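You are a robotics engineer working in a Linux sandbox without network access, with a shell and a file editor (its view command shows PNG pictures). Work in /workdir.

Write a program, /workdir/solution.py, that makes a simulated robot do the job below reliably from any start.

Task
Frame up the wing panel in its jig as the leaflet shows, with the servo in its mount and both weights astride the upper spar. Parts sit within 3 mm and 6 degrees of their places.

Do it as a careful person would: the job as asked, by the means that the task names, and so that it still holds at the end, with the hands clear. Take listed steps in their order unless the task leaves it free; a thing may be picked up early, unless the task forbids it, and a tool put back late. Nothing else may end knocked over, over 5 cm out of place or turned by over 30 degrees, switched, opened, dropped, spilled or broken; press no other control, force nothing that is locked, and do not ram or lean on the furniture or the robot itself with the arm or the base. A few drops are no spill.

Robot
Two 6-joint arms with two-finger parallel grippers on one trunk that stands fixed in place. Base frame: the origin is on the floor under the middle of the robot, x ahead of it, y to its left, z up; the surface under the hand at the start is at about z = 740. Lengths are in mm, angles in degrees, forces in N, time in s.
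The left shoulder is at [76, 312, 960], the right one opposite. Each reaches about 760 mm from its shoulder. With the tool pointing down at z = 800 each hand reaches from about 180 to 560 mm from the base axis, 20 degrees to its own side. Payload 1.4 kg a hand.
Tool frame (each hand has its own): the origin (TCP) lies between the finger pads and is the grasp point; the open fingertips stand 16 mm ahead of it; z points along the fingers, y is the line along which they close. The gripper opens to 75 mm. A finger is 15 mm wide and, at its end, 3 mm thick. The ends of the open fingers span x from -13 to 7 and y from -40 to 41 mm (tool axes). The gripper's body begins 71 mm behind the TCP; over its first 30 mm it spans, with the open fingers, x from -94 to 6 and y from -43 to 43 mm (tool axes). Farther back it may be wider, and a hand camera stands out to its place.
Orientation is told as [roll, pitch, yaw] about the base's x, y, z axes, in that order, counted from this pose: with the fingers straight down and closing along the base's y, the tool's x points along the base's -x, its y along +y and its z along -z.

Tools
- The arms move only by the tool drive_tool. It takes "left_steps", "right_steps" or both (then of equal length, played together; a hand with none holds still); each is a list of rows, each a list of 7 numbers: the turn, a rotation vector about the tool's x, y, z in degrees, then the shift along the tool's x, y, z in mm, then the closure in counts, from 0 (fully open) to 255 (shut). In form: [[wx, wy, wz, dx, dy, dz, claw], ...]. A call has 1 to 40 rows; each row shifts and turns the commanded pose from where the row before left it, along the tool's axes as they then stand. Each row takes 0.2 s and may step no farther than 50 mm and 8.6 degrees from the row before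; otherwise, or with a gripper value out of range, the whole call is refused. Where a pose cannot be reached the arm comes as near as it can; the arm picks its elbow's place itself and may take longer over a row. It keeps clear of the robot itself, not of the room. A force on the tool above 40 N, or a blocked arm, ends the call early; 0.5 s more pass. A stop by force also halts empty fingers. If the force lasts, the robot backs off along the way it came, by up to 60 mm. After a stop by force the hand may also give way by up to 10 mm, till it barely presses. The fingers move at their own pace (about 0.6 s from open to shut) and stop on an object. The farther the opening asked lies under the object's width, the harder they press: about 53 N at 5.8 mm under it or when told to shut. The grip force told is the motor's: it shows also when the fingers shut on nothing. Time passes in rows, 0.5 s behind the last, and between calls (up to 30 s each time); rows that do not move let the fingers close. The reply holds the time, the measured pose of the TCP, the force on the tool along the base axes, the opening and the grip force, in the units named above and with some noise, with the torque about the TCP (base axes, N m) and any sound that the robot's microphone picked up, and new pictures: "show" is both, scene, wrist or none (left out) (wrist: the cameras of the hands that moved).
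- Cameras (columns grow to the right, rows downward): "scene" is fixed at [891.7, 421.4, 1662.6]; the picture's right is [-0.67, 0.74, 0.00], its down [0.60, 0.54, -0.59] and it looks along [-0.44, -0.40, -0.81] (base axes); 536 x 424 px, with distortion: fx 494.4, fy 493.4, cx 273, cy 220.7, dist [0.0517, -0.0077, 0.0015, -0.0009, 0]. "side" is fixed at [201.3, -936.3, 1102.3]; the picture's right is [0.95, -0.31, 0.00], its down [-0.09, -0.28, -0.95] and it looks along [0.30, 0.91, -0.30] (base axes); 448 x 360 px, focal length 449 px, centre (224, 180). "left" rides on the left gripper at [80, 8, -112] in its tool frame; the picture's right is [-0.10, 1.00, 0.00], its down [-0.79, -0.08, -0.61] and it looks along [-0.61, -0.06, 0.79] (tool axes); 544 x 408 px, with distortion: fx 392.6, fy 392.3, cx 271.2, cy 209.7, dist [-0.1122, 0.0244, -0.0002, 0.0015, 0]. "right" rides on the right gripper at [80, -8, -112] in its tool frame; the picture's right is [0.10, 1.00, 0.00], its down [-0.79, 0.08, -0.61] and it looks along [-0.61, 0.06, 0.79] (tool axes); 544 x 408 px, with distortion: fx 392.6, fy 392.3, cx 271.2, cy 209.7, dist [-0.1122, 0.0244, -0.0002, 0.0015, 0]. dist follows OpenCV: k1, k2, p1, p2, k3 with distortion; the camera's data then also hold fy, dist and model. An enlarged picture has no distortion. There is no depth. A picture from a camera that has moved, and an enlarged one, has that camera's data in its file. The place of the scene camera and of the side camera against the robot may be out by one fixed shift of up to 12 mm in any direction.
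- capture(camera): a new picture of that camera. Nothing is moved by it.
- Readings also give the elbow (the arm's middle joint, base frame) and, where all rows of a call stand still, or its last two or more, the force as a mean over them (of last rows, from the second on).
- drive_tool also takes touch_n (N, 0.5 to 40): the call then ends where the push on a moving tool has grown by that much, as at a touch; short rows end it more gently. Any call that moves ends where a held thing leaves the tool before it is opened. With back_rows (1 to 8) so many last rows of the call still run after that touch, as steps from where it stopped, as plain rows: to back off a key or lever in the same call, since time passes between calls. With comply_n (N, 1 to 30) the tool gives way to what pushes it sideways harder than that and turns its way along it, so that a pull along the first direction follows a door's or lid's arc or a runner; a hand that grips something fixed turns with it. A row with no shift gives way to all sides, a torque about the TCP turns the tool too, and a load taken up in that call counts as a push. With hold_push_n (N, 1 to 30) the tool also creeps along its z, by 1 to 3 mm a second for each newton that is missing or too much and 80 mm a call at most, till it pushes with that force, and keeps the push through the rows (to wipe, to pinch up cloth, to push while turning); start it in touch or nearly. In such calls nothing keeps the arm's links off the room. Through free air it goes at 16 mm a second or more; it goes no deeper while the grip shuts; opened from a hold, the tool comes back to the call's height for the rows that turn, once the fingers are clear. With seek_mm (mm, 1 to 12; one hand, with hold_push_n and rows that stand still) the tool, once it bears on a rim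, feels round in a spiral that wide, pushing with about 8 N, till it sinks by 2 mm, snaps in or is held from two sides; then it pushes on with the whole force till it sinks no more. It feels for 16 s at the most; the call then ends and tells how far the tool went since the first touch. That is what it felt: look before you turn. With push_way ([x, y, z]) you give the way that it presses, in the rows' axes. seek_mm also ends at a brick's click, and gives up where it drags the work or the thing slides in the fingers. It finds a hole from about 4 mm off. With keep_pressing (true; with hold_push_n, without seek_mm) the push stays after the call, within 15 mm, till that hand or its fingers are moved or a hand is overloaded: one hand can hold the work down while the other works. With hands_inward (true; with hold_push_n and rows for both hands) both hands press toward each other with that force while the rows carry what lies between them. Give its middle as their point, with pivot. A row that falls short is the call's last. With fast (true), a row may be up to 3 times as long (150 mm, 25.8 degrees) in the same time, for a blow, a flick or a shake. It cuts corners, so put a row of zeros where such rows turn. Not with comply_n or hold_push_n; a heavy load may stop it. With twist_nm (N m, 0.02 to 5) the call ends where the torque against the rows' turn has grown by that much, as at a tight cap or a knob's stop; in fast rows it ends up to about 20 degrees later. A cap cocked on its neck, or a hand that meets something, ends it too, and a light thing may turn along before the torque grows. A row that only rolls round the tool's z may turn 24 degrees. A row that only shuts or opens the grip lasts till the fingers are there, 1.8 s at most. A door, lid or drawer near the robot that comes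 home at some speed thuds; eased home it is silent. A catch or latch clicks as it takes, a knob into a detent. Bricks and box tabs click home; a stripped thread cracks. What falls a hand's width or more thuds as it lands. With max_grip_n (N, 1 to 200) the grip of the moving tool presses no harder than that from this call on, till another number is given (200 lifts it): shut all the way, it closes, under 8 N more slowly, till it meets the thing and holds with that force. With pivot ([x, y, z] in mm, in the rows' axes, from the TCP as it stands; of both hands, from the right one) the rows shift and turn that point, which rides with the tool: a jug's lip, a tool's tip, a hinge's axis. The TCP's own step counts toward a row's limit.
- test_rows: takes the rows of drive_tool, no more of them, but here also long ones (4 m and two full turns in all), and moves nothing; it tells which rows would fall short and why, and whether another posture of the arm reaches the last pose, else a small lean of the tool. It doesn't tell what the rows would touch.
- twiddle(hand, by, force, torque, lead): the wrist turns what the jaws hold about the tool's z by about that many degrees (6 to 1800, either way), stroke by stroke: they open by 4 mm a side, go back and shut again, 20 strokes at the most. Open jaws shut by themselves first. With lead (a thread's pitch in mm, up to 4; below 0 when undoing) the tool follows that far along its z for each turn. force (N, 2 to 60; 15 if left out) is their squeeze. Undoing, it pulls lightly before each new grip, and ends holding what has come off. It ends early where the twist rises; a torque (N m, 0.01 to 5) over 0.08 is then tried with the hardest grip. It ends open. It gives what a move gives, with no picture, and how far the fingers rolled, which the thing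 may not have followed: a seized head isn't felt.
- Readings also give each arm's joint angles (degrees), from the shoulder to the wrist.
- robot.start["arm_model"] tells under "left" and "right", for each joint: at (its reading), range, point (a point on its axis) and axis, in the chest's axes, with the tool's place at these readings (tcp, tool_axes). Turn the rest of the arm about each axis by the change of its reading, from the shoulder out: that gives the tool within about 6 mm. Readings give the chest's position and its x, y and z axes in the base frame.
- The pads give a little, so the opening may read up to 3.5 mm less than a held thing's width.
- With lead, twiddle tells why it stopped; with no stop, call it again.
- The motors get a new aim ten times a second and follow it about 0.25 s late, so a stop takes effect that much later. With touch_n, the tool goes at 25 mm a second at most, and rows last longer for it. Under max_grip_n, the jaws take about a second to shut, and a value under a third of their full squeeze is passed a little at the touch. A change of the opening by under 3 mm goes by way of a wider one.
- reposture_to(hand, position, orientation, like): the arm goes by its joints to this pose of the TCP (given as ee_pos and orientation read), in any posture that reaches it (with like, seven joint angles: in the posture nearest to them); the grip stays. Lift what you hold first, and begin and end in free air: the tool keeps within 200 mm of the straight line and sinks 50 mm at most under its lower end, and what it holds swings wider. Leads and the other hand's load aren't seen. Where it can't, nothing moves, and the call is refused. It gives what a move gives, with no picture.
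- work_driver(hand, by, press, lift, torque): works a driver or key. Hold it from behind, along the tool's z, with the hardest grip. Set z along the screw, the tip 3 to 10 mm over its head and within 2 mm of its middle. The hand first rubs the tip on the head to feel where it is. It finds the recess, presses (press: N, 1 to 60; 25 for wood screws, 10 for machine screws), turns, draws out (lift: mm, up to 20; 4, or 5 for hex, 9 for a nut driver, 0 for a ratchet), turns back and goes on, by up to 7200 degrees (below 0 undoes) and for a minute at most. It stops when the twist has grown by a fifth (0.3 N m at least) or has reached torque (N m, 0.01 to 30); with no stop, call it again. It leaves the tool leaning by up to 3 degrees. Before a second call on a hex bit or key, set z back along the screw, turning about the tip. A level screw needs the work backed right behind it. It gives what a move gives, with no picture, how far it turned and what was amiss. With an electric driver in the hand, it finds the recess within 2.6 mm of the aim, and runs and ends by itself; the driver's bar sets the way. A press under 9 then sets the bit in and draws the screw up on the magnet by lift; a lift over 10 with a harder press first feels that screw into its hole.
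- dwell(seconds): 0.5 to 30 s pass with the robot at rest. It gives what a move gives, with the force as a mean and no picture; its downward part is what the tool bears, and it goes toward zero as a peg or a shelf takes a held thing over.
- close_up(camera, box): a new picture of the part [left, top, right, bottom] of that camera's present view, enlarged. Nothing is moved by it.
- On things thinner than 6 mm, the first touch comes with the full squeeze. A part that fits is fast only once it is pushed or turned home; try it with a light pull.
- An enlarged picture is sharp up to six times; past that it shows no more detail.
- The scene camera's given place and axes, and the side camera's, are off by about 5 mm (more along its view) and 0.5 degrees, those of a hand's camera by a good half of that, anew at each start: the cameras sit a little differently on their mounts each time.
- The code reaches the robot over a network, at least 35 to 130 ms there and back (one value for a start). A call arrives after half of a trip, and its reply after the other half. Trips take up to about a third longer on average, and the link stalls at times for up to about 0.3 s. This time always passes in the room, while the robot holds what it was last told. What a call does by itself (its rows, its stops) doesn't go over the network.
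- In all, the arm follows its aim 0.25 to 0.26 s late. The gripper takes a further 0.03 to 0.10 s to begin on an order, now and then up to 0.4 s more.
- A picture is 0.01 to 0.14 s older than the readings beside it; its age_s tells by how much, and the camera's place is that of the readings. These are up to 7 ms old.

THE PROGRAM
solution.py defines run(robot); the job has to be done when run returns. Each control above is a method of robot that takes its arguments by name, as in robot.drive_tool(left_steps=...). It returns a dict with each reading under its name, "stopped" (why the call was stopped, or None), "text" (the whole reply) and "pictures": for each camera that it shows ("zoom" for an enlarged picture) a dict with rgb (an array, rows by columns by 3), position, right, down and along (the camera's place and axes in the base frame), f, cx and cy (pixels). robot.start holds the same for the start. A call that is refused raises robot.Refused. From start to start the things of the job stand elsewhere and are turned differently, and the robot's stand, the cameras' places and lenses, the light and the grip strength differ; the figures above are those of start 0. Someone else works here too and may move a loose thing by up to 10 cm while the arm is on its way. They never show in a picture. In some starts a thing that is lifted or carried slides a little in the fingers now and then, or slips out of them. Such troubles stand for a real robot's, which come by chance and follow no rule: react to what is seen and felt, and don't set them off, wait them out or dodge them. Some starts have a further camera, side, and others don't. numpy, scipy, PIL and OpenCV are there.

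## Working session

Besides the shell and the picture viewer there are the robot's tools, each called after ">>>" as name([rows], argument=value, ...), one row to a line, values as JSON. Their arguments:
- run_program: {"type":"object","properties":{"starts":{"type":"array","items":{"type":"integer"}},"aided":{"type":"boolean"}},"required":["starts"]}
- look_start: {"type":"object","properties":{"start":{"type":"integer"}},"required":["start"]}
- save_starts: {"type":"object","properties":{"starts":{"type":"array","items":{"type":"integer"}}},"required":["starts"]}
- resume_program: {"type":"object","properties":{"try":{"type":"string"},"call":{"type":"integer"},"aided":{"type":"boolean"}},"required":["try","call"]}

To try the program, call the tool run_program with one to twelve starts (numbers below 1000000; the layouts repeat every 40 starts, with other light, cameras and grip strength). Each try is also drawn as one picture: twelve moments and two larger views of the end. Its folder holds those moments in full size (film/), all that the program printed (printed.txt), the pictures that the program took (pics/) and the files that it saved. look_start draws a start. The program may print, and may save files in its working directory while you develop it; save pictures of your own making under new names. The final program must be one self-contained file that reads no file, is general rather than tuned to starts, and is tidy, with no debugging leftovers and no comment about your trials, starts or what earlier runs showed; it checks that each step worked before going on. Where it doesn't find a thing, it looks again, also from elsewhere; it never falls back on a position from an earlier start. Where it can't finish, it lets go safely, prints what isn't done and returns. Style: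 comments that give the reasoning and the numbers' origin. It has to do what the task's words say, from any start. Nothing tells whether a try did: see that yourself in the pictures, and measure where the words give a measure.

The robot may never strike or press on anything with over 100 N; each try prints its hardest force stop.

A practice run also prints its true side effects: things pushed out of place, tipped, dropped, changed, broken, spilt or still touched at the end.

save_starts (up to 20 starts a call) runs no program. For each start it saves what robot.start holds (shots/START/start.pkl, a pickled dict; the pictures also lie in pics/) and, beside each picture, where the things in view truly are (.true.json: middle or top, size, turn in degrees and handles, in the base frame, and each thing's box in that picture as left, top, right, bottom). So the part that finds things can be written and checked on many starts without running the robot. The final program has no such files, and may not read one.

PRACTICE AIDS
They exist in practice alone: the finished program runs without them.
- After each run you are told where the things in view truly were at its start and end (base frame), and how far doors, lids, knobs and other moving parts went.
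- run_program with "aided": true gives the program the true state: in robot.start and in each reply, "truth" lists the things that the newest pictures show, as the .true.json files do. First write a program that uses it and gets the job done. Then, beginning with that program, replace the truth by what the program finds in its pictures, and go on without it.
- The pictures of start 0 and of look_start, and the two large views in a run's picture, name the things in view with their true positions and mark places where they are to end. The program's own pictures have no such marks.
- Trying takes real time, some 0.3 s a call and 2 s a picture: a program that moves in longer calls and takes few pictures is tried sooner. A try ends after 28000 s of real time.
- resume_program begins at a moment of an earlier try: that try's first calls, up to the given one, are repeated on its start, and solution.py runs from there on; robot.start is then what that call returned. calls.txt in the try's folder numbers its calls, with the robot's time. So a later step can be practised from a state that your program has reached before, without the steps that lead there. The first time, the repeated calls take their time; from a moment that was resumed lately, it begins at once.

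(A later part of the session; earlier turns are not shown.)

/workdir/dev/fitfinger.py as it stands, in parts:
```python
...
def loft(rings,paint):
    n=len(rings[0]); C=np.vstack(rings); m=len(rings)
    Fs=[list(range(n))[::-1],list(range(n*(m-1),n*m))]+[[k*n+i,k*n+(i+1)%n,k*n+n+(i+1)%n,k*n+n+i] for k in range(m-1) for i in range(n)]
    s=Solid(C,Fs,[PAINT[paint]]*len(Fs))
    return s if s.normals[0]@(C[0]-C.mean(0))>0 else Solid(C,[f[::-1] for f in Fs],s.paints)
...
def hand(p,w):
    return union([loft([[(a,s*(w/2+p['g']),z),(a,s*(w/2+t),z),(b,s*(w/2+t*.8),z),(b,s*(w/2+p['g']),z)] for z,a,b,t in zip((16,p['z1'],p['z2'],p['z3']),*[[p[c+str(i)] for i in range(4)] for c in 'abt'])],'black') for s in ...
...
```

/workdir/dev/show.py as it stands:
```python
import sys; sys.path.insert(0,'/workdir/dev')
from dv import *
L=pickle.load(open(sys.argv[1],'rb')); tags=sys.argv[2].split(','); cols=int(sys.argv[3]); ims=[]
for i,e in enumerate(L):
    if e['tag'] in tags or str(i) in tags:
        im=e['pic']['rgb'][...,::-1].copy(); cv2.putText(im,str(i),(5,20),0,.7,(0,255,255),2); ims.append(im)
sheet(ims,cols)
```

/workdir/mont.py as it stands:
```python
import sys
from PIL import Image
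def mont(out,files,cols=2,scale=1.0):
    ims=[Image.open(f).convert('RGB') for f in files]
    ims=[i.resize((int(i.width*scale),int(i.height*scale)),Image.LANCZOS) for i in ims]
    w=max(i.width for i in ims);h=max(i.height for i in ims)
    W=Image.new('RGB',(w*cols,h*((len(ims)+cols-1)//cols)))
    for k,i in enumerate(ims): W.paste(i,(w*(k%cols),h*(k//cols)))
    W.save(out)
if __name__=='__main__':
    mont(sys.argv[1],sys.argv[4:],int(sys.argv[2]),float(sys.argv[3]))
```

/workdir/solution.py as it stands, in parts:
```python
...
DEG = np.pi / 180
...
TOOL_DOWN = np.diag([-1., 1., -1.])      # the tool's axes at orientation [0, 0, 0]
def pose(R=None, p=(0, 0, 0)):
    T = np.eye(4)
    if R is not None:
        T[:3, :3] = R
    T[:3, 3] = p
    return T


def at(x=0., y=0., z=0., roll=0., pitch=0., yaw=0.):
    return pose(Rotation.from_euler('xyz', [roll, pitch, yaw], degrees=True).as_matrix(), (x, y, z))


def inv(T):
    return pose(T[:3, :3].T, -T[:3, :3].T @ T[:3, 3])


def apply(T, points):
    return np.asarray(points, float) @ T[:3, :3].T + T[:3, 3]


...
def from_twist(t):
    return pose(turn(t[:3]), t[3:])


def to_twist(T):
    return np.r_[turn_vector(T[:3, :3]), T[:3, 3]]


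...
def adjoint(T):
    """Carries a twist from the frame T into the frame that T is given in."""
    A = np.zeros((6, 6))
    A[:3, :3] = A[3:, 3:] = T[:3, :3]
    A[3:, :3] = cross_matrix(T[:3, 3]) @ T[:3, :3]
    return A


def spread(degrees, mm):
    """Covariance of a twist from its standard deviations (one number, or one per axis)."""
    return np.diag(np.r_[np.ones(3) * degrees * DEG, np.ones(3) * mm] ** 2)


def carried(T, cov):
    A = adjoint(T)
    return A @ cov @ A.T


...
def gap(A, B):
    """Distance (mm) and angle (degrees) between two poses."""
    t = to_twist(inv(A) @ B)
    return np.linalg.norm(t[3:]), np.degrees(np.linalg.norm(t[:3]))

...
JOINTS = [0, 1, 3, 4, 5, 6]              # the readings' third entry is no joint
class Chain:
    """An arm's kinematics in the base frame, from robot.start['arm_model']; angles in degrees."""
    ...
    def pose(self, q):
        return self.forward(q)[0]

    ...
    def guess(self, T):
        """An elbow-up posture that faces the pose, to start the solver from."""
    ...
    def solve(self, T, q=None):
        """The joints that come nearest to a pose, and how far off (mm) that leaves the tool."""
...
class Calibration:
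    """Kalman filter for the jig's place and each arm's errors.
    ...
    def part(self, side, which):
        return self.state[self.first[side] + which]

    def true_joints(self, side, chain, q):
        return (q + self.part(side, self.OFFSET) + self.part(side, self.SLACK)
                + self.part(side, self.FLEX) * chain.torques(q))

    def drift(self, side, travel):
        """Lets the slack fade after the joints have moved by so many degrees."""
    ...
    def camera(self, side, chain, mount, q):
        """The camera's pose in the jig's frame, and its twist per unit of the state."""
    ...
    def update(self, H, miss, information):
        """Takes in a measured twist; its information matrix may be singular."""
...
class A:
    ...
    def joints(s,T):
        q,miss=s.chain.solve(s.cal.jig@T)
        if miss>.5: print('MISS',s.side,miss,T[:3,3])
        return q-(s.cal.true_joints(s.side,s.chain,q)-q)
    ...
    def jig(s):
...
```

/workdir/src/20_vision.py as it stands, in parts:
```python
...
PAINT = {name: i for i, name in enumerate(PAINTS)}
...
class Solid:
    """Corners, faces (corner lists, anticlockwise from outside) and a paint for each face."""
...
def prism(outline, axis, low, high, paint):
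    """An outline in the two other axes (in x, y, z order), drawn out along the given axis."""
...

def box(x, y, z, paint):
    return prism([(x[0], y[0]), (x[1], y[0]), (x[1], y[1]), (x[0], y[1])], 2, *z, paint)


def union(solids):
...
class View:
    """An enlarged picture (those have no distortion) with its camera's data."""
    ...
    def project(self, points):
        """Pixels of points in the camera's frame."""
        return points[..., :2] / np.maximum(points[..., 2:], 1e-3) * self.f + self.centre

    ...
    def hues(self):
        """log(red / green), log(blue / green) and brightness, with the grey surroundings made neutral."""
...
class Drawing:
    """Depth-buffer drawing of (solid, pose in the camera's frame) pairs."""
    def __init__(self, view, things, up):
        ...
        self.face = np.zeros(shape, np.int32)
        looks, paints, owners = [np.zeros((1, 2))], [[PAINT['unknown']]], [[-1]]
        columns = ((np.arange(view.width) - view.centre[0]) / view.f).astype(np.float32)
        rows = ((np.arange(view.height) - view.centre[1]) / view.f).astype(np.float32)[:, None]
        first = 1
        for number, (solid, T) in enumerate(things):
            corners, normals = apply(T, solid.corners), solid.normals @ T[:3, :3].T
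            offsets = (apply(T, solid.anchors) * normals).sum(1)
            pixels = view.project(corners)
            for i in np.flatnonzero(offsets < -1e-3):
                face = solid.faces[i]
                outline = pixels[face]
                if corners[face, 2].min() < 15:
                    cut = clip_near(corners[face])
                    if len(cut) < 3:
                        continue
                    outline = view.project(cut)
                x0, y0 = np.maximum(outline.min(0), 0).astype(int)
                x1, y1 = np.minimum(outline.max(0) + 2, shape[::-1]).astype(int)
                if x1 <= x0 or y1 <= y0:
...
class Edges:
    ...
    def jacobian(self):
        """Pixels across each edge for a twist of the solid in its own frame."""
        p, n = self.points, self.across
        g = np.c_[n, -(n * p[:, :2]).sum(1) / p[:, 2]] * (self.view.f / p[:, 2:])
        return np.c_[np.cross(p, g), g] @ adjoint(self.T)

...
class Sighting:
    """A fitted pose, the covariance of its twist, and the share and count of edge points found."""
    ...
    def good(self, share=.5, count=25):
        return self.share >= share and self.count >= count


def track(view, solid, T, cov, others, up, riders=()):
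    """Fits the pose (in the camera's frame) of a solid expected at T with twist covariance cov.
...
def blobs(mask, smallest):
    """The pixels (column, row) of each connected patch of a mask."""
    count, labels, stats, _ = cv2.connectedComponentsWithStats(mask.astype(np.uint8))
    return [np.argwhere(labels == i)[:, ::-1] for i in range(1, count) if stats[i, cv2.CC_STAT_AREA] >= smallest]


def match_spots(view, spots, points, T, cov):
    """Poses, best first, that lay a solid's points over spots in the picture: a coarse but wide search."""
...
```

View /workdir/pics/m.png

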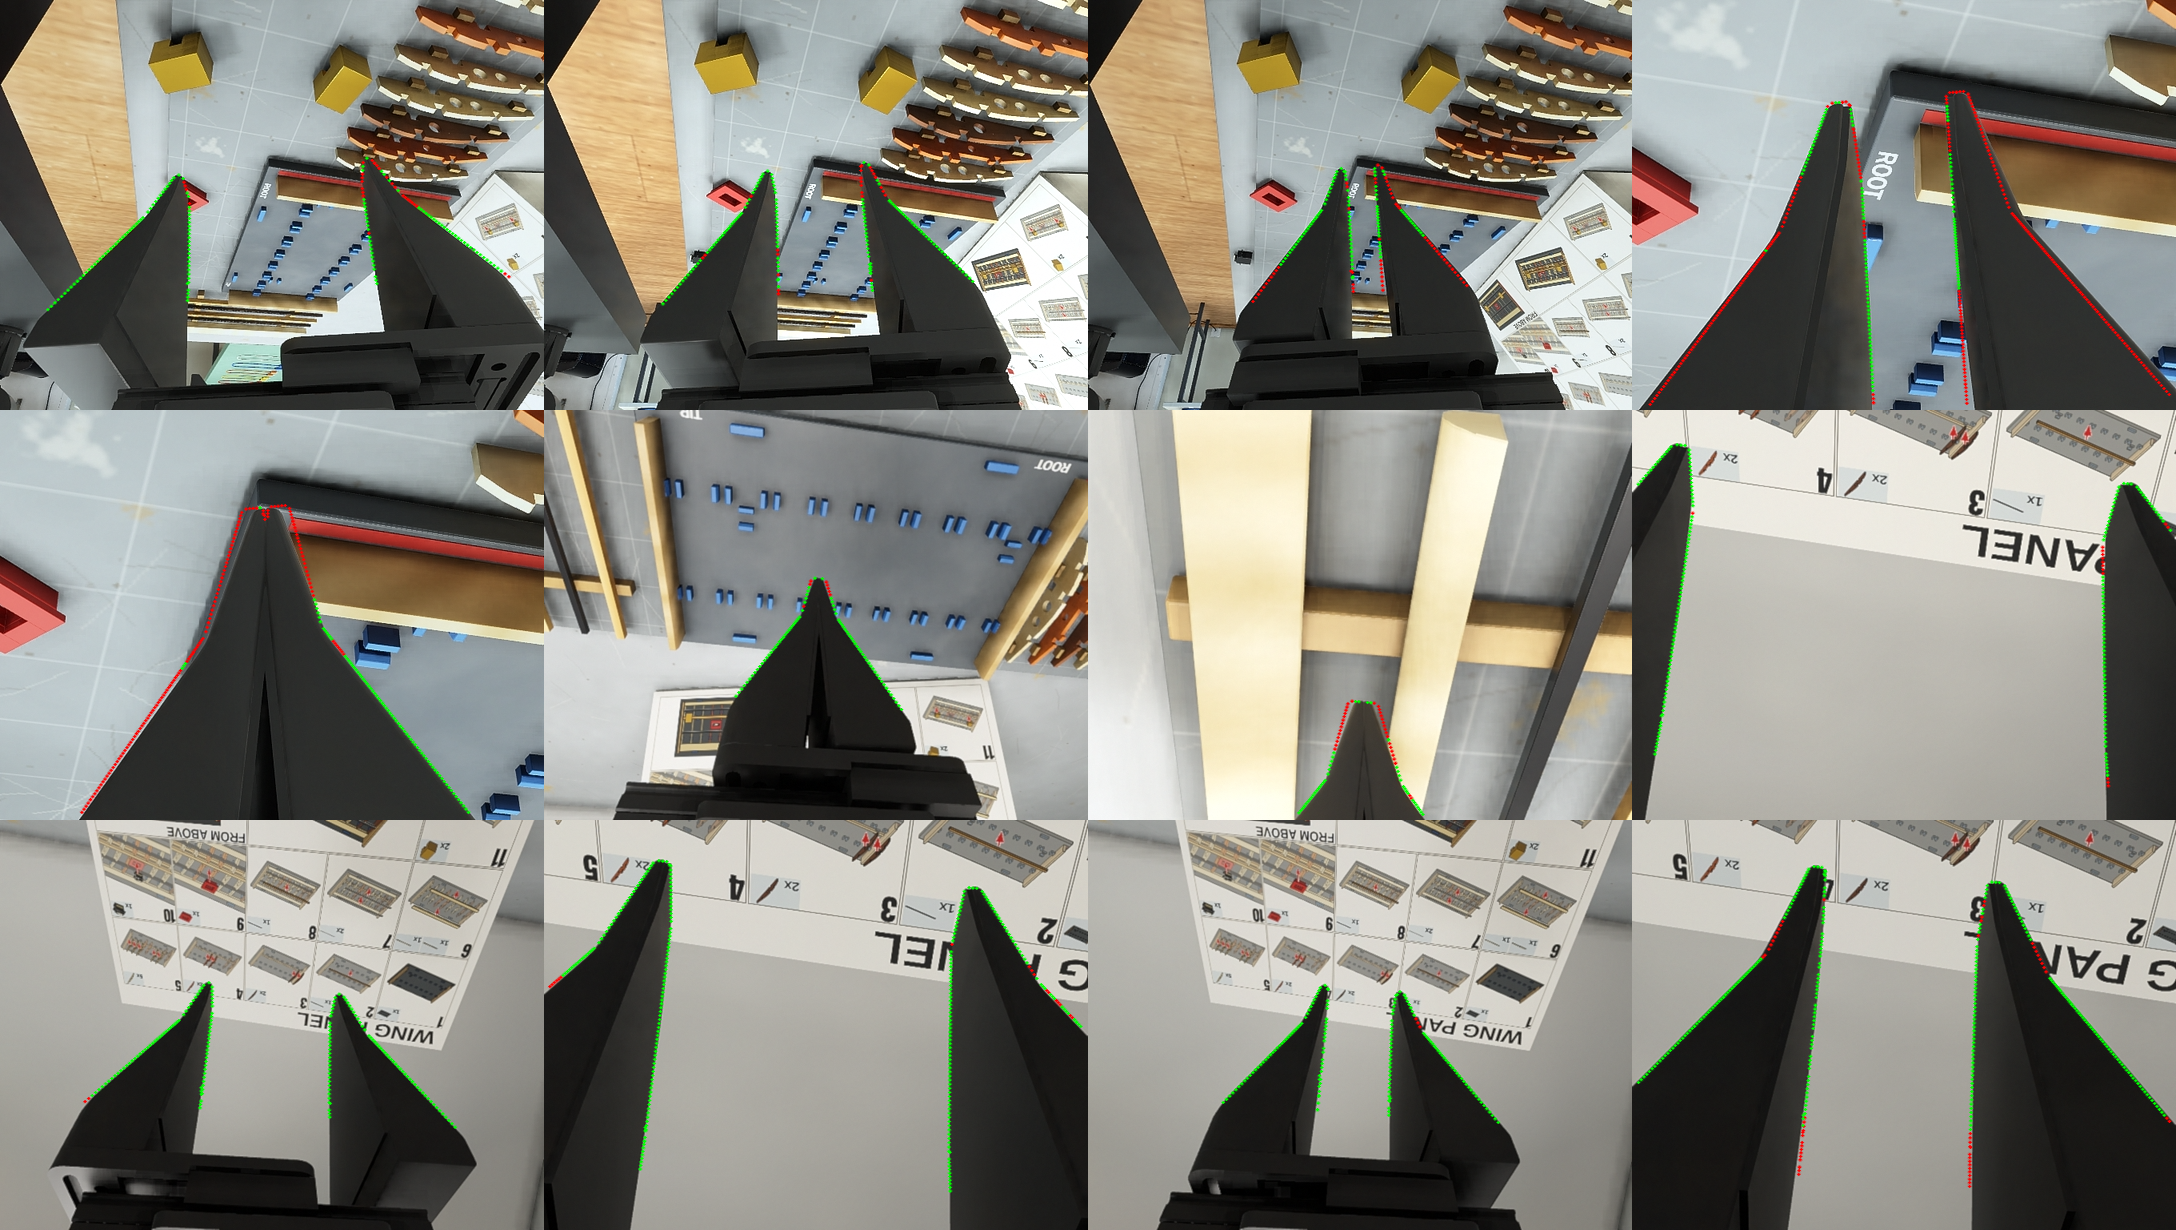

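```bash
cd /workdir && python3 - <<'E'
s=open('src/20_vision.py').read()
s=s.replace('''def box(x, y, z, paint):''','''def loft(rings, paint):
    """A solid through a row of outlines that have the same number of corners."""
    n, corners = len(rings[0]), np.vstack(rings)
    faces = [list(range(n))[::-1], list(range(len(corners) - n, len(corners)))]
    faces += [[k + i, k + (i + 1) % n, k + (i + 1) % n + n, k + i + n]
              for k in range(0, len(corners) - n, n) for i in range(n)]
    solid = Solid(corners, faces, [PAINT[paint]] * len(faces))
    outward = solid.normals[0] @ (corners[0] - corners.mean(0)) > 0
    return solid if outward else Solid(corners, [face[::-1] for face in faces], solid.paints)


def box(x, y, z, paint):''')
s=s.replace('''            pixels = view.project(corners)
            for i in np.flatnonzero(offsets < -1e-3):
''','''            pixels = view.project(corners)
            out_of_view = (pixels.max(0) < 0).any() or (pixels.min(0) > shape[::-1]).any()
            for i in np.flatnonzero((offsets < -1e-3) & (not out_of_view)):
''')
open('src/20_vision.py','w').write(s)
E
cat > src/30_models.py <<'E'
# ======================================================================================
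# Models, measured from close-ups.  The jig's frame has its origin on the plate under the
# middle of the fifth rib, x along the chord toward the trailing edge, y toward the root.
# Each part is drawn as it lies in the finished panel, with its origin on its underside.
# ======================================================================================

SLOTS = 152 - 38. * np.arange(9)         # y of the nine ribs, from the root
SPAR_X, CARBON_X = -25., (-55., 32.)
MAT_Z, TABLE_Z = -14., -26.
MAT_X, MAT_Y = (-213., 135.), (-447., 451.)
HALF_SPAN = 156.


def clip(middle, inner, height):
    """The outlines of a clip's two jaws; their chamfers take a part that is up to 1.6 mm off."""
    jaw = (inner, 0), (inner + 5, 0), (inner + 5, height), (inner + 1.2, height), (inner, height - 2.5)
    return [[(middle + s * across, z) for across, z in jaw] for s in (-1, 1)]


def rib_clips(y, paint):
    return [prism(jaw, 0, x - 6, x + 6, paint) for jaw in clip(y, 2.4, 7.6) for x in (-43, 55)]


def jig_solid():
    pieces = [box((-102, 122), (-175, 175), (MAT_Z, 0), 'plate')]
    pieces += [jaw for y in SLOTS for jaw in rib_clips(y, 'blue')]
    pieces += [prism(jaw, 1, y - 6, y + 6, 'blue') for jaw in clip(SPAR_X, 4.4, 5.5) for y in (133, -95)]
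    for s in (-1, 1):
        pieces += [box(x, (95 * s - 12, 95 * s + 12), (0, 6), 'blue') for x in ((-93.8, -87.8), (101.8, 107.8))]
        fence = (156.8, 0), (164.7, 0), (164.7, 26), (158.9, 26), (156.8, 19)
        pieces.append(prism([(s * y, z) for y, z in fence], 0, -90, 110, 'spruce'))
    return union(pieces)


RIB_TOP = np.array([(-75, 12.8), (-67, 18.7), (-58.4, 21.7), (-51.6, 24.3), (-40, 27.1), (-29.4, 27.6),
                    (-20.6, 27.6), (-5, 27), (15, 23.7), (28.6, 20.4), (35.4, 18.8), (75, 7.8)])
NOTCH_FLOORS = {CARBON_X[0]: 17.2, SPAR_X: 20., CARBON_X[1]: 13.7}
RECESS_X, RECESS_FLOOR = 5., 18.         # the orange ribs' seat for the mount


def rib_height(x):
    return np.interp(x, *RIB_TOP.T)


def rib_solid(paint):
    """Every notch is 0.8 mm wider than what goes into it."""
    cuts = [(x, 4.4 if x == SPAR_X else 3.4, floor) for x, floor in NOTCH_FLOORS.items()]
    cuts += [(RECESS_X, 16.4, RECESS_FLOOR)] * (paint == 'orange')
    pieces = [[(x, z)] for x, z in RIB_TOP if all(abs(x - middle) > half + .1 for middle, half, _ in cuts)]
    for middle, half, floor in cuts:
        a, b = middle - half, middle + half
        pieces.append([(a, rib_height(a)), (a, floor), (b, floor), (b, rib_height(b))])
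    under = [(75, 0), (SPAR_X + 4.4, 0), (SPAR_X + 4.4, 8.3), (SPAR_X - 4.4, 8.3), (SPAR_X - 4.4, 0), (-75, 0)]
    return prism(sum(sorted(pieces), []) + under, 1, -2, 2, paint)


def strip(outline, paint):
    return prism(outline, 1, -HALF_SPAN, HALF_SPAN, paint)


def mount_solid():
    """A flange 32 x 42 x 3 on a body 32 x 33 x 8, with a hole 12.8 x 23.8."""
    side = [(-16.5, 0), (16.5, 0), (16.5, 8), (21, 8), (21, 11), (-21, 11), (-21, 8), (-16.5, 8)]
    end = [(11.9, 0), (16.5, 0), (16.5, 8), (21, 8), (21, 11), (11.9, 11)]
    return union([prism(side, 0, *x, 'red') for x in ((-16, -6.4), (6.4, 16))]
                 + [prism([(s * y, z) for y, z in end], 0, -6.4, 6.4, 'red') for s in (-1, 1)])


def servo_solid():
    return union([box((-6, 6), (-11.5, 11.5), (0, 23), 'black'), box((-6, 6), (-16, 16), (16, 18.5), 'black')])


def hand_solid(opening, paint='finger', margin=0.):
    """The two fingers in the tool's frame: z, x from and to, and thickness, from the tip back."""
    rings = (16, -8, 5, 2.9), (-15.5, -29.5, 8.5, 6.1), (-57, -47, 9, 23)
    return union([loft([[(x, s * (opening / 2 + y), z + margin) for x, y in (
        (b + margin, -margin), (b + margin, t + margin), (a - margin, .8 * t + margin), (a - margin, -margin))]
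        for z, a, b, t in rings], paint) for s in (-1, 1)])


JIG = jig_solid()
CLIPS = np.array([(x, y + s, 5) for y in SLOTS for x in (-43, 55) for s in (-5, 5)]
                 + [(SPAR_X + s, y, 4) for y in (133, -95) for s in (-7, 7)]
                 + [(x, y, 4) for x in (-91, 105) for y in (-95, 95)])      # middles of the blue pieces
MAT = box(MAT_X, MAT_Y, (TABLE_Z, MAT_Z), 'mat')
WRIST = union([box((-94, 12), (-72, 72), (-100, -56), 'finger'), box((-80, -8), (-36, 36), (-270, -100), 'finger')])
SOLIDS = {
    'balsa rib': rib_solid('balsa'), 'brown rib': rib_solid('brown'), 'orange rib': rib_solid('orange'),
    'spruce spar': strip([(-4, 0), (4, 0), (4, 8), (-4, 8)], 'spruce'),
    'carbon spar': strip([(-3, 0), (3, 0), (3, 6), (-3, 6)], 'black'),
    'leading edge': strip([(-4, 0), (6, 0), (6, 12.6), (0, 10.2), (-4, 7.2), (-6, 3.5)], 'balsa'),
    'trailing edge': strip([(-13, 0), (13, 0), (13, 1.8), (-13, 7.8)], 'balsa'),
    'mount': mount_solid(), 'servo': servo_solid(),
    'weight': prism([(-18, 0), (-5, 0), (-5, 9), (5, 9), (5, 0), (18, 0), (18, 26), (-18, 26)], 1, -13, 13, 'brass')}
E
cat > src/50_arm.py <<'E'
# ======================================================================================
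# Moving.  Friction acts joint by joint, so the arms are steered in joint space.
# ======================================================================================

class Trouble(Exception):
    """A step did not go as planned."""


class Arm:
    """One arm.  Poses given to it are true poses of the tool in the jig's frame."""

    LAG = np.array([.2, .5, .4, .4, .42, .35])     # degrees by which friction makes a joint trail its aim

    def __init__(self, robot, side, calibration):
        start = robot.start
        self.robot, self.side, self.calibration = robot, side, calibration
        self.chain = Chain(start['arm_model'][side], np.array([0., 0., start['chest position'][2]]).round())
        self.q = np.array(start[side + '_joint angles'])[JOINTS]
        self.aim = self.note(start)        # the commanded pose, from which the next row steps
        self.aimed, self.sag = self.q.copy(), np.zeros(6)
        self.lens = start['pictures'][side]
        self.mount = inv(self.aim) @ View(self.lens).told
        self.claw, self.load = 0, None

    def note(self, reply):
        read = at(*reply[self.side + '_ee_pos'], *reply[self.side + '_orientation']) @ pose(TOOL_DOWN)
        q = self.chain.solve(read, np.array(reply[self.side + '_joint angles'])[JOINTS])[0]
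        self.calibration.drift(self.side, abs(q - self.q).max())
        self.q, self.opening = q, reply[self.side + '_gripper_width']
        return read

    def tool(self):
        return inv(self.calibration.jig) @ self.chain.pose(self.calibration.true_joints(self.side, self.chain, self.q))

    def camera_mount(self):
        return self.mount @ from_twist(self.calibration.part(self.side, Calibration.MOUNT))

    def joints_for(self, T, near=None):
        """The readings at which the tool truly has this pose, or None if it is out of reach."""
        q, miss = self.chain.solve(self.calibration.jig @ T, near)
        return 2 * q - self.calibration.true_joints(self.side, self.chain, q) if miss < .2 else None

    def ease(self, T):
        q = self.joints_for(T)
        return -1. if q is None else self.chain.ease(q)

    def play(self, aims, claws=None, **options):
        """Drives through joint aims, one row each."""
        rows = []
        for i, q in enumerate(aims):
            T = self.chain.pose(q)
            step = to_twist(inv(self.aim) @ T)
            self.aim, self.aimed = T, np.array(q)
            self.claw = self.claw if claws is None else claws[min(i, len(claws) - 1)]
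            rows.append([*map(float, step[:3] / DEG), *map(float, step[3:]), int(self.claw)])
        for first in range(0, len(rows), 40):
            reply = self.robot.drive_tool(**{self.side + '_steps': rows[first:first + 40]}, **options)
            read = self.note(reply)
            if reply['stopped']:           # the rest was not played: the command now stands where the tool is
                self.aim, self.aimed, self.sag = read, self.q.copy(), np.zeros(6)
                raise Trouble(f'the {self.side} arm was stopped: {reply["stopped"]}')

    def path(self, goal, pace):
        """Joints along a straight line to the goal joints, slower at both ends; pace: mm a row at most."""
        start, A, B = self.q, self.chain.pose(self.q), self.chain.pose(goal)
        distance, angle = gap(A, B)
        rows = int(np.ceil(max(distance / pace, max(angle, abs(goal - start).max()) / 4.5) * 1.5 + .5))
        path = []
        for share in .5 - .5 * np.cos(np.pi * np.arange(1, rows) / rows):
            q = start + (goal - start) * share
            on_line, miss = self.chain.solve(pose(self.chain.pose(q)[:3, :3], A[:3, 3] + (B - A)[:3, 3] * share), q)
            path.append(on_line if miss < .2 else q)
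        return path + [goal]

    def follow(self, path, claws=None):
        """Plays a path with each joint's aim led by its friction lag, and learns the joints' sag."""
        before, aims, where = self.q, [], self.q.copy()
        lead = np.clip(self.aimed - self.q - self.sag, -self.LAG, self.LAG)
        sense = np.zeros(6)
        for q in path:
            moves = abs(q - where) > .03
            sense, where = np.where(moves, np.sign(q - where), sense), np.where(moves, q, where)
            aims.append(where + self.sag + np.where(sense != 0, sense * self.LAG, lead))
        self.play(aims, claws)
        lead = self.aimed - self.q - self.sag
        moved = abs(self.q - before) > .08
        self.sag += .5 * np.clip(lead - np.where(moved, sense * self.LAG, np.clip(lead, -self.LAG, self.LAG)), -.8, .8)

    def go(self, T, pace=35., opening=None):
        goal = self.joints_for(T)
        if goal is None:
            raise Trouble(f'the {self.side} arm cannot reach {T[:3, 3].round()}')
        self.follow(self.path(goal, pace), None if opening is None else [self.claw_for(opening)])

    @staticmethod
    def claw_for(opening):
        return int(round(np.interp(opening, (0, 12.3, 28, 51.1, 75), (255, 215, 160, 80, 0))))

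    def trim(self, T, point=(0, 0, 0), weights=(2., 2., 2., 1., 1., .3)):
        """One correction toward a pose, for a point of the tool; weights per degree and mm, in the jig's axes.

        Shoulder and elbow move in jerks of half a degree, so small errors are left to the other joints.
        """
        now, J = self.tool(), self.chain.jacobian(self.q)[1]
        P = at(*point)
        scale = np.array(weights) / (DEG, DEG, DEG, 1, 1, 1)
        into_jig = scale[:, None] * adjoint(pose(now[:3, :3]))
        miss, J = into_jig @ to_twist(inv(now @ P) @ T @ P), into_jig @ adjoint(inv(P)) @ J
        step = np.linalg.solve(J.T @ J + .02 * np.eye(6), J.T @ miss)
        J = J * (abs(step) > (0, .3, .3, 0, 0, 0))
        step = np.linalg.solve(J.T @ J + .02 * np.eye(6), J.T @ miss)
        return step, np.linalg.norm(J @ step)

    def settle(self, T, tolerance=.5, tries=4, **how):
        for _ in range(tries):
            step, gain = self.trim(T, **how)
            if gain < tolerance:
                break
            self.follow([self.q + step] * 2)
E
cat > src/60_cell.py <<'E'
# ======================================================================================
# The work cell: what lies where, and looking at it with the hands' cameras.
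# ======================================================================================

class Thing:
    """A part or fixture.  Its pose T is in the jig's frame, or in the tool's while a hand holds it."""

    def __init__(self, name, solid, T=None, cov=None):
        self.name, self.solid, self.T, self.cov = name, solid, T, cov
        self.holder, self.placed = None, False

    def where(self):
        return self.T if self.holder is None else self.holder.tool() @ self.T


class Shot:
    """A hand camera's picture, with the camera's pose in the jig's frame and that pose's covariance."""

    def __init__(self, arm, zoom=1., toward=(0., 0.)):
        height, width = arm.lens['rgb'].shape[:2]
        half = np.array([width, height]) / 2 / zoom
        middle = np.clip(np.array(toward) * arm.lens['f'] + (arm.lens['cx'], arm.lens['cy']),
                         half, (width, height) - half)
        frame = np.r_[middle - half, middle + half].round().astype(int).tolist()
        self.arm, self.view = arm, View(arm.robot.close_up(camera=arm.side, box=frame)['pictures']['zoom'])
        arm.q = arm.chain.solve(self.view.told @ inv(arm.mount), arm.q)[0]
        self.refresh()

    def refresh(self):
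        calibration = self.arm.calibration
        self.T, self.H = calibration.camera(self.arm.side, self.arm.chain, self.arm.mount, self.arm.q)
        self.cov = self.H @ calibration.cov @ self.H.T

    def ground(self, pixels, z):
        """Where the rays through pixels meet the level z."""
        rays = self.view.rays(pixels) @ self.T[:3, :3].T
        return self.T[:3, 3] + rays * (z - self.T[2, 3]) / np.minimum(rays[..., 2:], -.05)


def floored(information, degrees, mm):
    """Information that claims no more than this accuracy."""
    return np.linalg.solve(np.eye(6) + information @ spread(degrees, mm), information)


class Cell:
    def __init__(self, robot):
        self.calibration = Calibration()
        self.left, self.right = (Arm(robot, side, self.calibration) for side in ('left', 'right'))
        self.jig = Thing('jig', JIG, np.eye(4))
        self.things = [self.jig, Thing('mat', MAT, np.eye(4))]

    def other(self, arm):
        return self.left if arm is self.right else self.right

    def scenery(self, shot, without=()):
        """All that is known to be about, in the camera's frame."""
        into = inv(shot.T)
        things = [(t.solid, into @ t.where()) for t in self.things if t.T is not None and t not in without]
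        for arm in self.left, self.right:
            tool = into @ arm.tool()
            things += [(hand_solid(arm.opening), tool), (WRIST, tool)]
        return things

    def fit(self, shot, solid, T, cov, without=()):
        """Tracks a solid expected at T in the jig's frame, allowing for the camera's own uncertainty."""
        seen = inv(shot.T) @ T
        sighting = track(shot.view, solid, seen, cov + carried(inv(seen), shot.cov),
                         self.scenery(shot, without), shot.T[2, :3])
        sighting.T = shot.T @ sighting.T
        return sighting

    def learn_from_jig(self, shot):
        """Corrects the calibration by what the picture shows of the jig; False if it shows too little."""
        seen, view = inv(shot.T), shot.view
        cov = carried(shot.T, shot.cov) + spread(.03, .15)
        others = self.scenery(shot, [self.jig])
        best = Sighting(seen, cov)
        if np.trace(cov[3:, 3:]) < 8 ** 2:
            best = track(view, JIG, seen, 2 * cov, others, seen[:3, 2])
        if not best.good(.6, 60):
            red, blue, light = view.hues()
            spots = np.array([patch.mean(0) for patch in blobs((blue - red > .55) & (light > 25), 6)])
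            if len(spots) >= 6:
                for T in match_spots(view, spots, CLIPS, seen, 1.5 * cov + carried(shot.T, spread(1, 2))):
                    moved_by = T @ inv(seen)
                    around = [(s, S if s.paints[0] == PAINT['finger'] else moved_by @ S) for s, S in others]
                    best = max(best, track(view, JIG, T, spread(.7, 1.5), around, T[:3, 2]), key=lambda s: s.count)
        if not best.good(.6, 60):
            return False
        information = floored(carried(inv(best.T), np.eye(6)) @ np.zeros((6, 6)) + best.information, .03, .1)
        back = adjoint(inv(best.T))
        self.calibration.update(shot.H, to_twist(seen @ inv(best.T)), back.T @ information @ back)
        shot.refresh()
        return True

    def learn_from_fingers(self, arm):
        """Finds the fingertips in the hand's own camera, which tells how that camera sits on the hand."""
        shot = Shot(arm, 2., (0, .08))
        seen, fingers = inv(arm.camera_mount()), hand_solid(arm.opening, 'black')
        best = track(shot.view, fingers, seen, spread(.5, 2.5), [(WRIST, seen)], shot.T[2, :3])
        if best.good(.5, 60):
            H, back = np.zeros_like(shot.H), adjoint(inv(best.T))
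            H[:, self.calibration.first[arm.side] + Calibration.MOUNT] = np.eye(6)
            self.calibration.update(H, to_twist(seen @ inv(best.T)), back.T @ floored(best.information, .4, .25) @ back)
        return best.good(.5, 60)

    def look(self, arm, zoom=1., toward=None):
        """A picture, enlarged toward a point of the jig's frame if one is given."""
        if toward is not None:
            toward = apply(inv(arm.tool() @ arm.camera_mount()), toward)
        shot = Shot(arm, zoom, (0., 0.) if toward is None else toward[:2] / toward[2])
        shot.sees_jig = self.learn_from_jig(shot)
        return shot
E
sed -i 's/floored(carried(inv(best.T), np.eye(6)) @ np.zeros((6, 6)) + best.information, .03, .1)/floored(best.information, .03, .1)/' src/60_cell.py
cat > dev/exp_survey.py <<'E'
import pickle
LOG=[]
def keep(tag,shot,**k):
    v=shot.view; LOG.append(dict(tag=tag,side=shot.arm.side,pic=dict(rgb=v.rgb.astype(np.uint8),f=v.f,cx=v.centre[0],cy=v.centre[1],position=v.told[:3,3],right=v.told[:3,0],down=v.told[:3,1],along=v.told[:3,2]),T=shot.T,cov=shot.cov,width=shot.arm.opening,mount=shot.arm.mount,mount2=shot.arm.camera_mount(),q=shot.arm.q,**k))
def down(x,y,z,pitch=0,yaw=0): return at(x,y,z,0,pitch,yaw)@pose(TOOL_DOWN)
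def run(robot):
    np.set_printoptions(precision=2,suppress=True,linewidth=170)
    c=Cell(robot); cal=c.calibration; cal.jig=at(467,-85,766); cal.cov[:6,:6]=spread([.05,.05,3],[50,60,2]); L,R=c.left,c.right
    def base(arm,x,y,z,pitch=0,yaw=0,**k): arm.go(inv(cal.jig)@down(x,y,z,pitch,yaw),**k)
    base(L,270,400,960,opening=36); base(R,340,-110,960,opening=36)
    s=c.look(R); keep('jig',s); print(s.sees_jig,cal.jig[:3,3],end=' ')
    R.go(down(-60,-30,70,-10)); print(c.look(R).sees_jig,end=' '); keep('own',Shot(R,2.,(0,.08)))
    R.go(down(-30,-50,70,-20,70)); print(c.look(R).sees_jig,end=' '); base(R,280,-330,950)
    L.go(down(-100,150,120,-15,-15)); print(c.look(L).sees_jig,end=' '); keep('own',Shot(L,2.,(0,.08)))
    L.go(down(-70,150,90,-20,-70)); print(c.look(L).sees_jig,cal.jig[:3,3]); base(L,270,400,960)
    found=[]
    for arm,y in ((R,-330),(R,-110),(L,110),(L,340)):
        if arm is L and y==110: base(R,280,-330,950)
        base(arm,280,y,950,15,opening=0); s=c.look(arm); keep('survey',s)
        r,b,l=s.view.hues(); d=Drawing(s.view,c.scenery(s),s.T[2,:3]); free=cv2.dilate(((d.paint==PAINT['finger'])|(d.owner==0)).astype(np.uint8),np.ones((9,9)))==0
        for name,m in (('mount',(r>.6)&(b>-.3)),('weight',(b<-.6)&(r<.45)),('servo',(l<.42*np.median(l))&(abs(r)<.25))):
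            for p in blobs(cv2.morphologyEx((m&free).astype(np.uint8),cv2.MORPH_OPEN,np.ones((7,7))),120):
                g=s.ground(p.mean(0),-2); size=np.ptp(s.ground(p,-2),axis=0).max()
                if size<75 and -270<g[0]<140 and not(g[0]>-45 and 185<g[1]<440) and not any(np.linalg.norm(g-f[1])<35 and f[0]==name for f in found): found.append((name,g))
    print([(n,g[:2].round()) for n,g in found])
    last=L
    for name,g in sorted(found,key=lambda f:-f[1][1])[:6]:
        arm=L if apply(cal.jig,g)[1]>0 else R
        if arm is not last: base(last,280,400 if last is L else -330,950); last=arm
        q=arm.chain.guess(cal.jig@at(*g)@pose(TOOL_DOWN)); az=np.degrees(np.arctan2(*(apply(cal.jig,g)-arm.chain.points[0])[1::-1]))
        for dy in ((-60,60,0) if name=='servo' else (-60,60)):
            for pitch,k in ((-25,-10),(-10,15),(0,30)):
                T=at(g[0],g[1],55,yaw=az+dy)@down(k,0,0,pitch)
                if arm.ease(T)>3:
                    arm.go(T); p=apply(inv(arm.tool()@arm.camera_mount()),g); keep(name,Shot(arm,2.5,p[:2]/p[2]),g=g); break
    pickle.dump(LOG,open('log.pkl','wb'))
E
cat src/[0-6]* dev/exp_survey.py > solution.py
```

```text
(no output)
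```

>>> run_program(starts=[2,4], aided=true)

```text
start 2: the program ran to its end; ended at 118 s after 41 calls; force stops 0; side effects: none; picture: runs/012_start2/film.png
truly, at the start (base frame, mm): brown root rib middle [502.0, 97.0, 766.0], turned -90.0 degrees; brown root rib middle [502.0, 237.0, 766.0], turned -90.0 degrees; balsa rib middle [502.0, 265.0, 766.0], turned -90.0 degrees; balsa rib middle [502.0, 41.0, 766.0], turned -90.0 degrees; orange servo rib middle [502.0, 181.0, 766.0], turned -90.0 degrees; orange servo rib middle [502.0, 69.0, 766.0], turned -90.0 degrees; balsa rib middle [502.0, 153.0, 766.0], turned -90.0 degrees; balsa rib middle [502.0, 209.0, 766.0], turned -90.0 degrees; balsa rib middle [502.0, 125.0, 766.0], turned -90.0 degrees; spruce spar middle [432.0, -382.0, 768.0], turned 0.0 degrees; spruce spar middle [432.0, -456.0, 768.0], turned 0.0 degrees; carbon spar middle [432.0, -419.0, 767.0], turned 0.0 degrees; carbon spar middle [432.0, -493.0, 767.0], turned 0.0 degrees; leading edge strip middle [432.0, -530.0, 770.0], turned 0.0 degrees; trailing edge strip middle [432.0, -574.0, 768.0], turned 0.0 degrees; servo mount middle [288.0, -66.0, 757.0], turned 142.0 degrees
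truly, at the end (base frame, mm): brown root rib middle [502.0, 97.0, 766.0], turned -90.0 degrees; brown root rib middle [502.0, 237.0, 766.0], turned -90.0 degrees; balsa rib middle [502.0, 265.0, 766.0], turned -90.0 degrees; balsa rib middle [502.0, 41.0, 766.0], turned -90.0 degrees; orange servo rib middle [502.0, 181.0, 766.0], turned -90.0 degrees; orange servo rib middle [502.0, 69.0, 766.0], turned -90.0 degrees; balsa rib middle [502.0, 153.0, 766.0], turned -90.0 degrees; balsa rib middle [502.0, 209.0, 766.0], turned -90.0 degrees; balsa rib middle [502.0, 125.0, 766.0], turned -90.0 degrees; spruce spar middle [432.0, -382.0, 768.0], turned 0.0 degrees; spruce spar middle [432.0, -456.0, 768.0], turned 0.0 degrees; carbon spar middle [432.0, -419.0, 767.0], turned 0.0 degrees; carbon spar middle [432.0, -493.0, 767.0], turned 0.0 degrees; leading edge strip middle [432.0, -530.0, 770.0], turned 0.0 degrees; trailing edge strip middle [432.0, -574.0, 768.0], turned 0.0 degrees; servo mount middle [288.0, -66.0, 757.0], turned 142.0 degrees
True [ 456.41 -161.44  765.48] True True True True [ 457.05 -159.25  765.6 ]
[('mount', array([-175.,  102.])), ('weight', array([-189.,  273.])), ('weight', array([-70., 286.]))]

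start 4: the program ran to its end; ended at 185 s after 64 calls; force stops 0; side effects: none; picture: runs/012_start4/film.png
truly, at the start (base frame, mm): brown root rib middle [552.0, 147.0, 766.0], turned -90.0 degrees; brown root rib middle [552.0, 287.0, 766.0], turned -90.0 degrees; balsa rib middle [552.0, 315.0, 766.0], turned -90.0 degrees; balsa rib middle [552.0, 91.0, 766.0], turned -90.0 degrees; orange servo rib middle [552.0, 231.0, 766.0], turned -90.0 degrees; orange servo rib middle [552.0, 119.0, 766.0], turned -90.0 degrees; balsa rib middle [552.0, 203.0, 766.0], turned -90.0 degrees; balsa rib middle [552.0, 259.0, 766.0], turned -90.0 degrees; balsa rib middle [552.0, 175.0, 766.0], turned -90.0 degrees; spruce spar middle [482.0, -332.0, 768.0], turned 0.0 degrees; spruce spar middle [482.0, -406.0, 768.0], turned 0.0 degrees; carbon spar middle [482.0, -369.0, 767.0], turned 0.0 degrees; carbon spar middle [482.0, -443.0, 767.0], turned 0.0 degrees; leading edge strip middle [482.0, -480.0, 770.0], turned 0.0 degrees; trailing edge strip middle [482.0, -524.0, 768.0], turned 0.0 degrees; servo mount middle [312.0, -92.0, 756.0], turned -112.0 degrees
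truly, at the end (base frame, mm): brown root rib middle [552.0, 147.0, 766.0], turned -90.0 degrees; brown root rib middle [552.0, 287.0, 766.0], turned -90.0 degrees; balsa rib middle [552.0, 315.0, 766.0], turned -90.0 degrees; balsa rib middle [552.0, 91.0, 766.0], turned -90.0 degrees; orange servo rib middle [552.0, 231.0, 766.0], turned -90.0 degrees; orange servo rib middle [552.0, 119.0, 766.0], turned -90.0 degrees; balsa rib middle [552.0, 203.0, 766.0], turned -90.0 degrees; balsa rib middle [552.0, 259.0, 766.0], turned -90.0 degrees; balsa rib middle [552.0, 175.0, 766.0], turned -90.0 degrees; spruce spar middle [482.0, -332.0, 768.0], turned 0.0 degrees; spruce spar middle [482.0, -406.0, 768.0], turned 0.0 degrees; carbon spar middle [482.0, -369.0, 767.0], turned 0.0 degrees; carbon spar middle [482.0, -443.0, 767.0], turned 0.0 degrees; leading edge strip middle [482.0, -480.0, 770.0], turned 0.0 degrees; trailing edge strip middle [482.0, -524.0, 768.0], turned 0.0 degrees; servo mount middle [312.0, -92.0, 756.0], turned -112.0 degrees
True [ 512.91 -101.77  766.  ] True True True True [ 515.67 -108.38  766.48]
[('mount', array([-206.,   12.])), ('servo', array([-249.,   12.])), ('weight', array([-110.,  274.])), ('servo', array([-249., -188.])), ('servo', array([-250.,  179.])), ('weight', array([-194.,  354.]))]
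```

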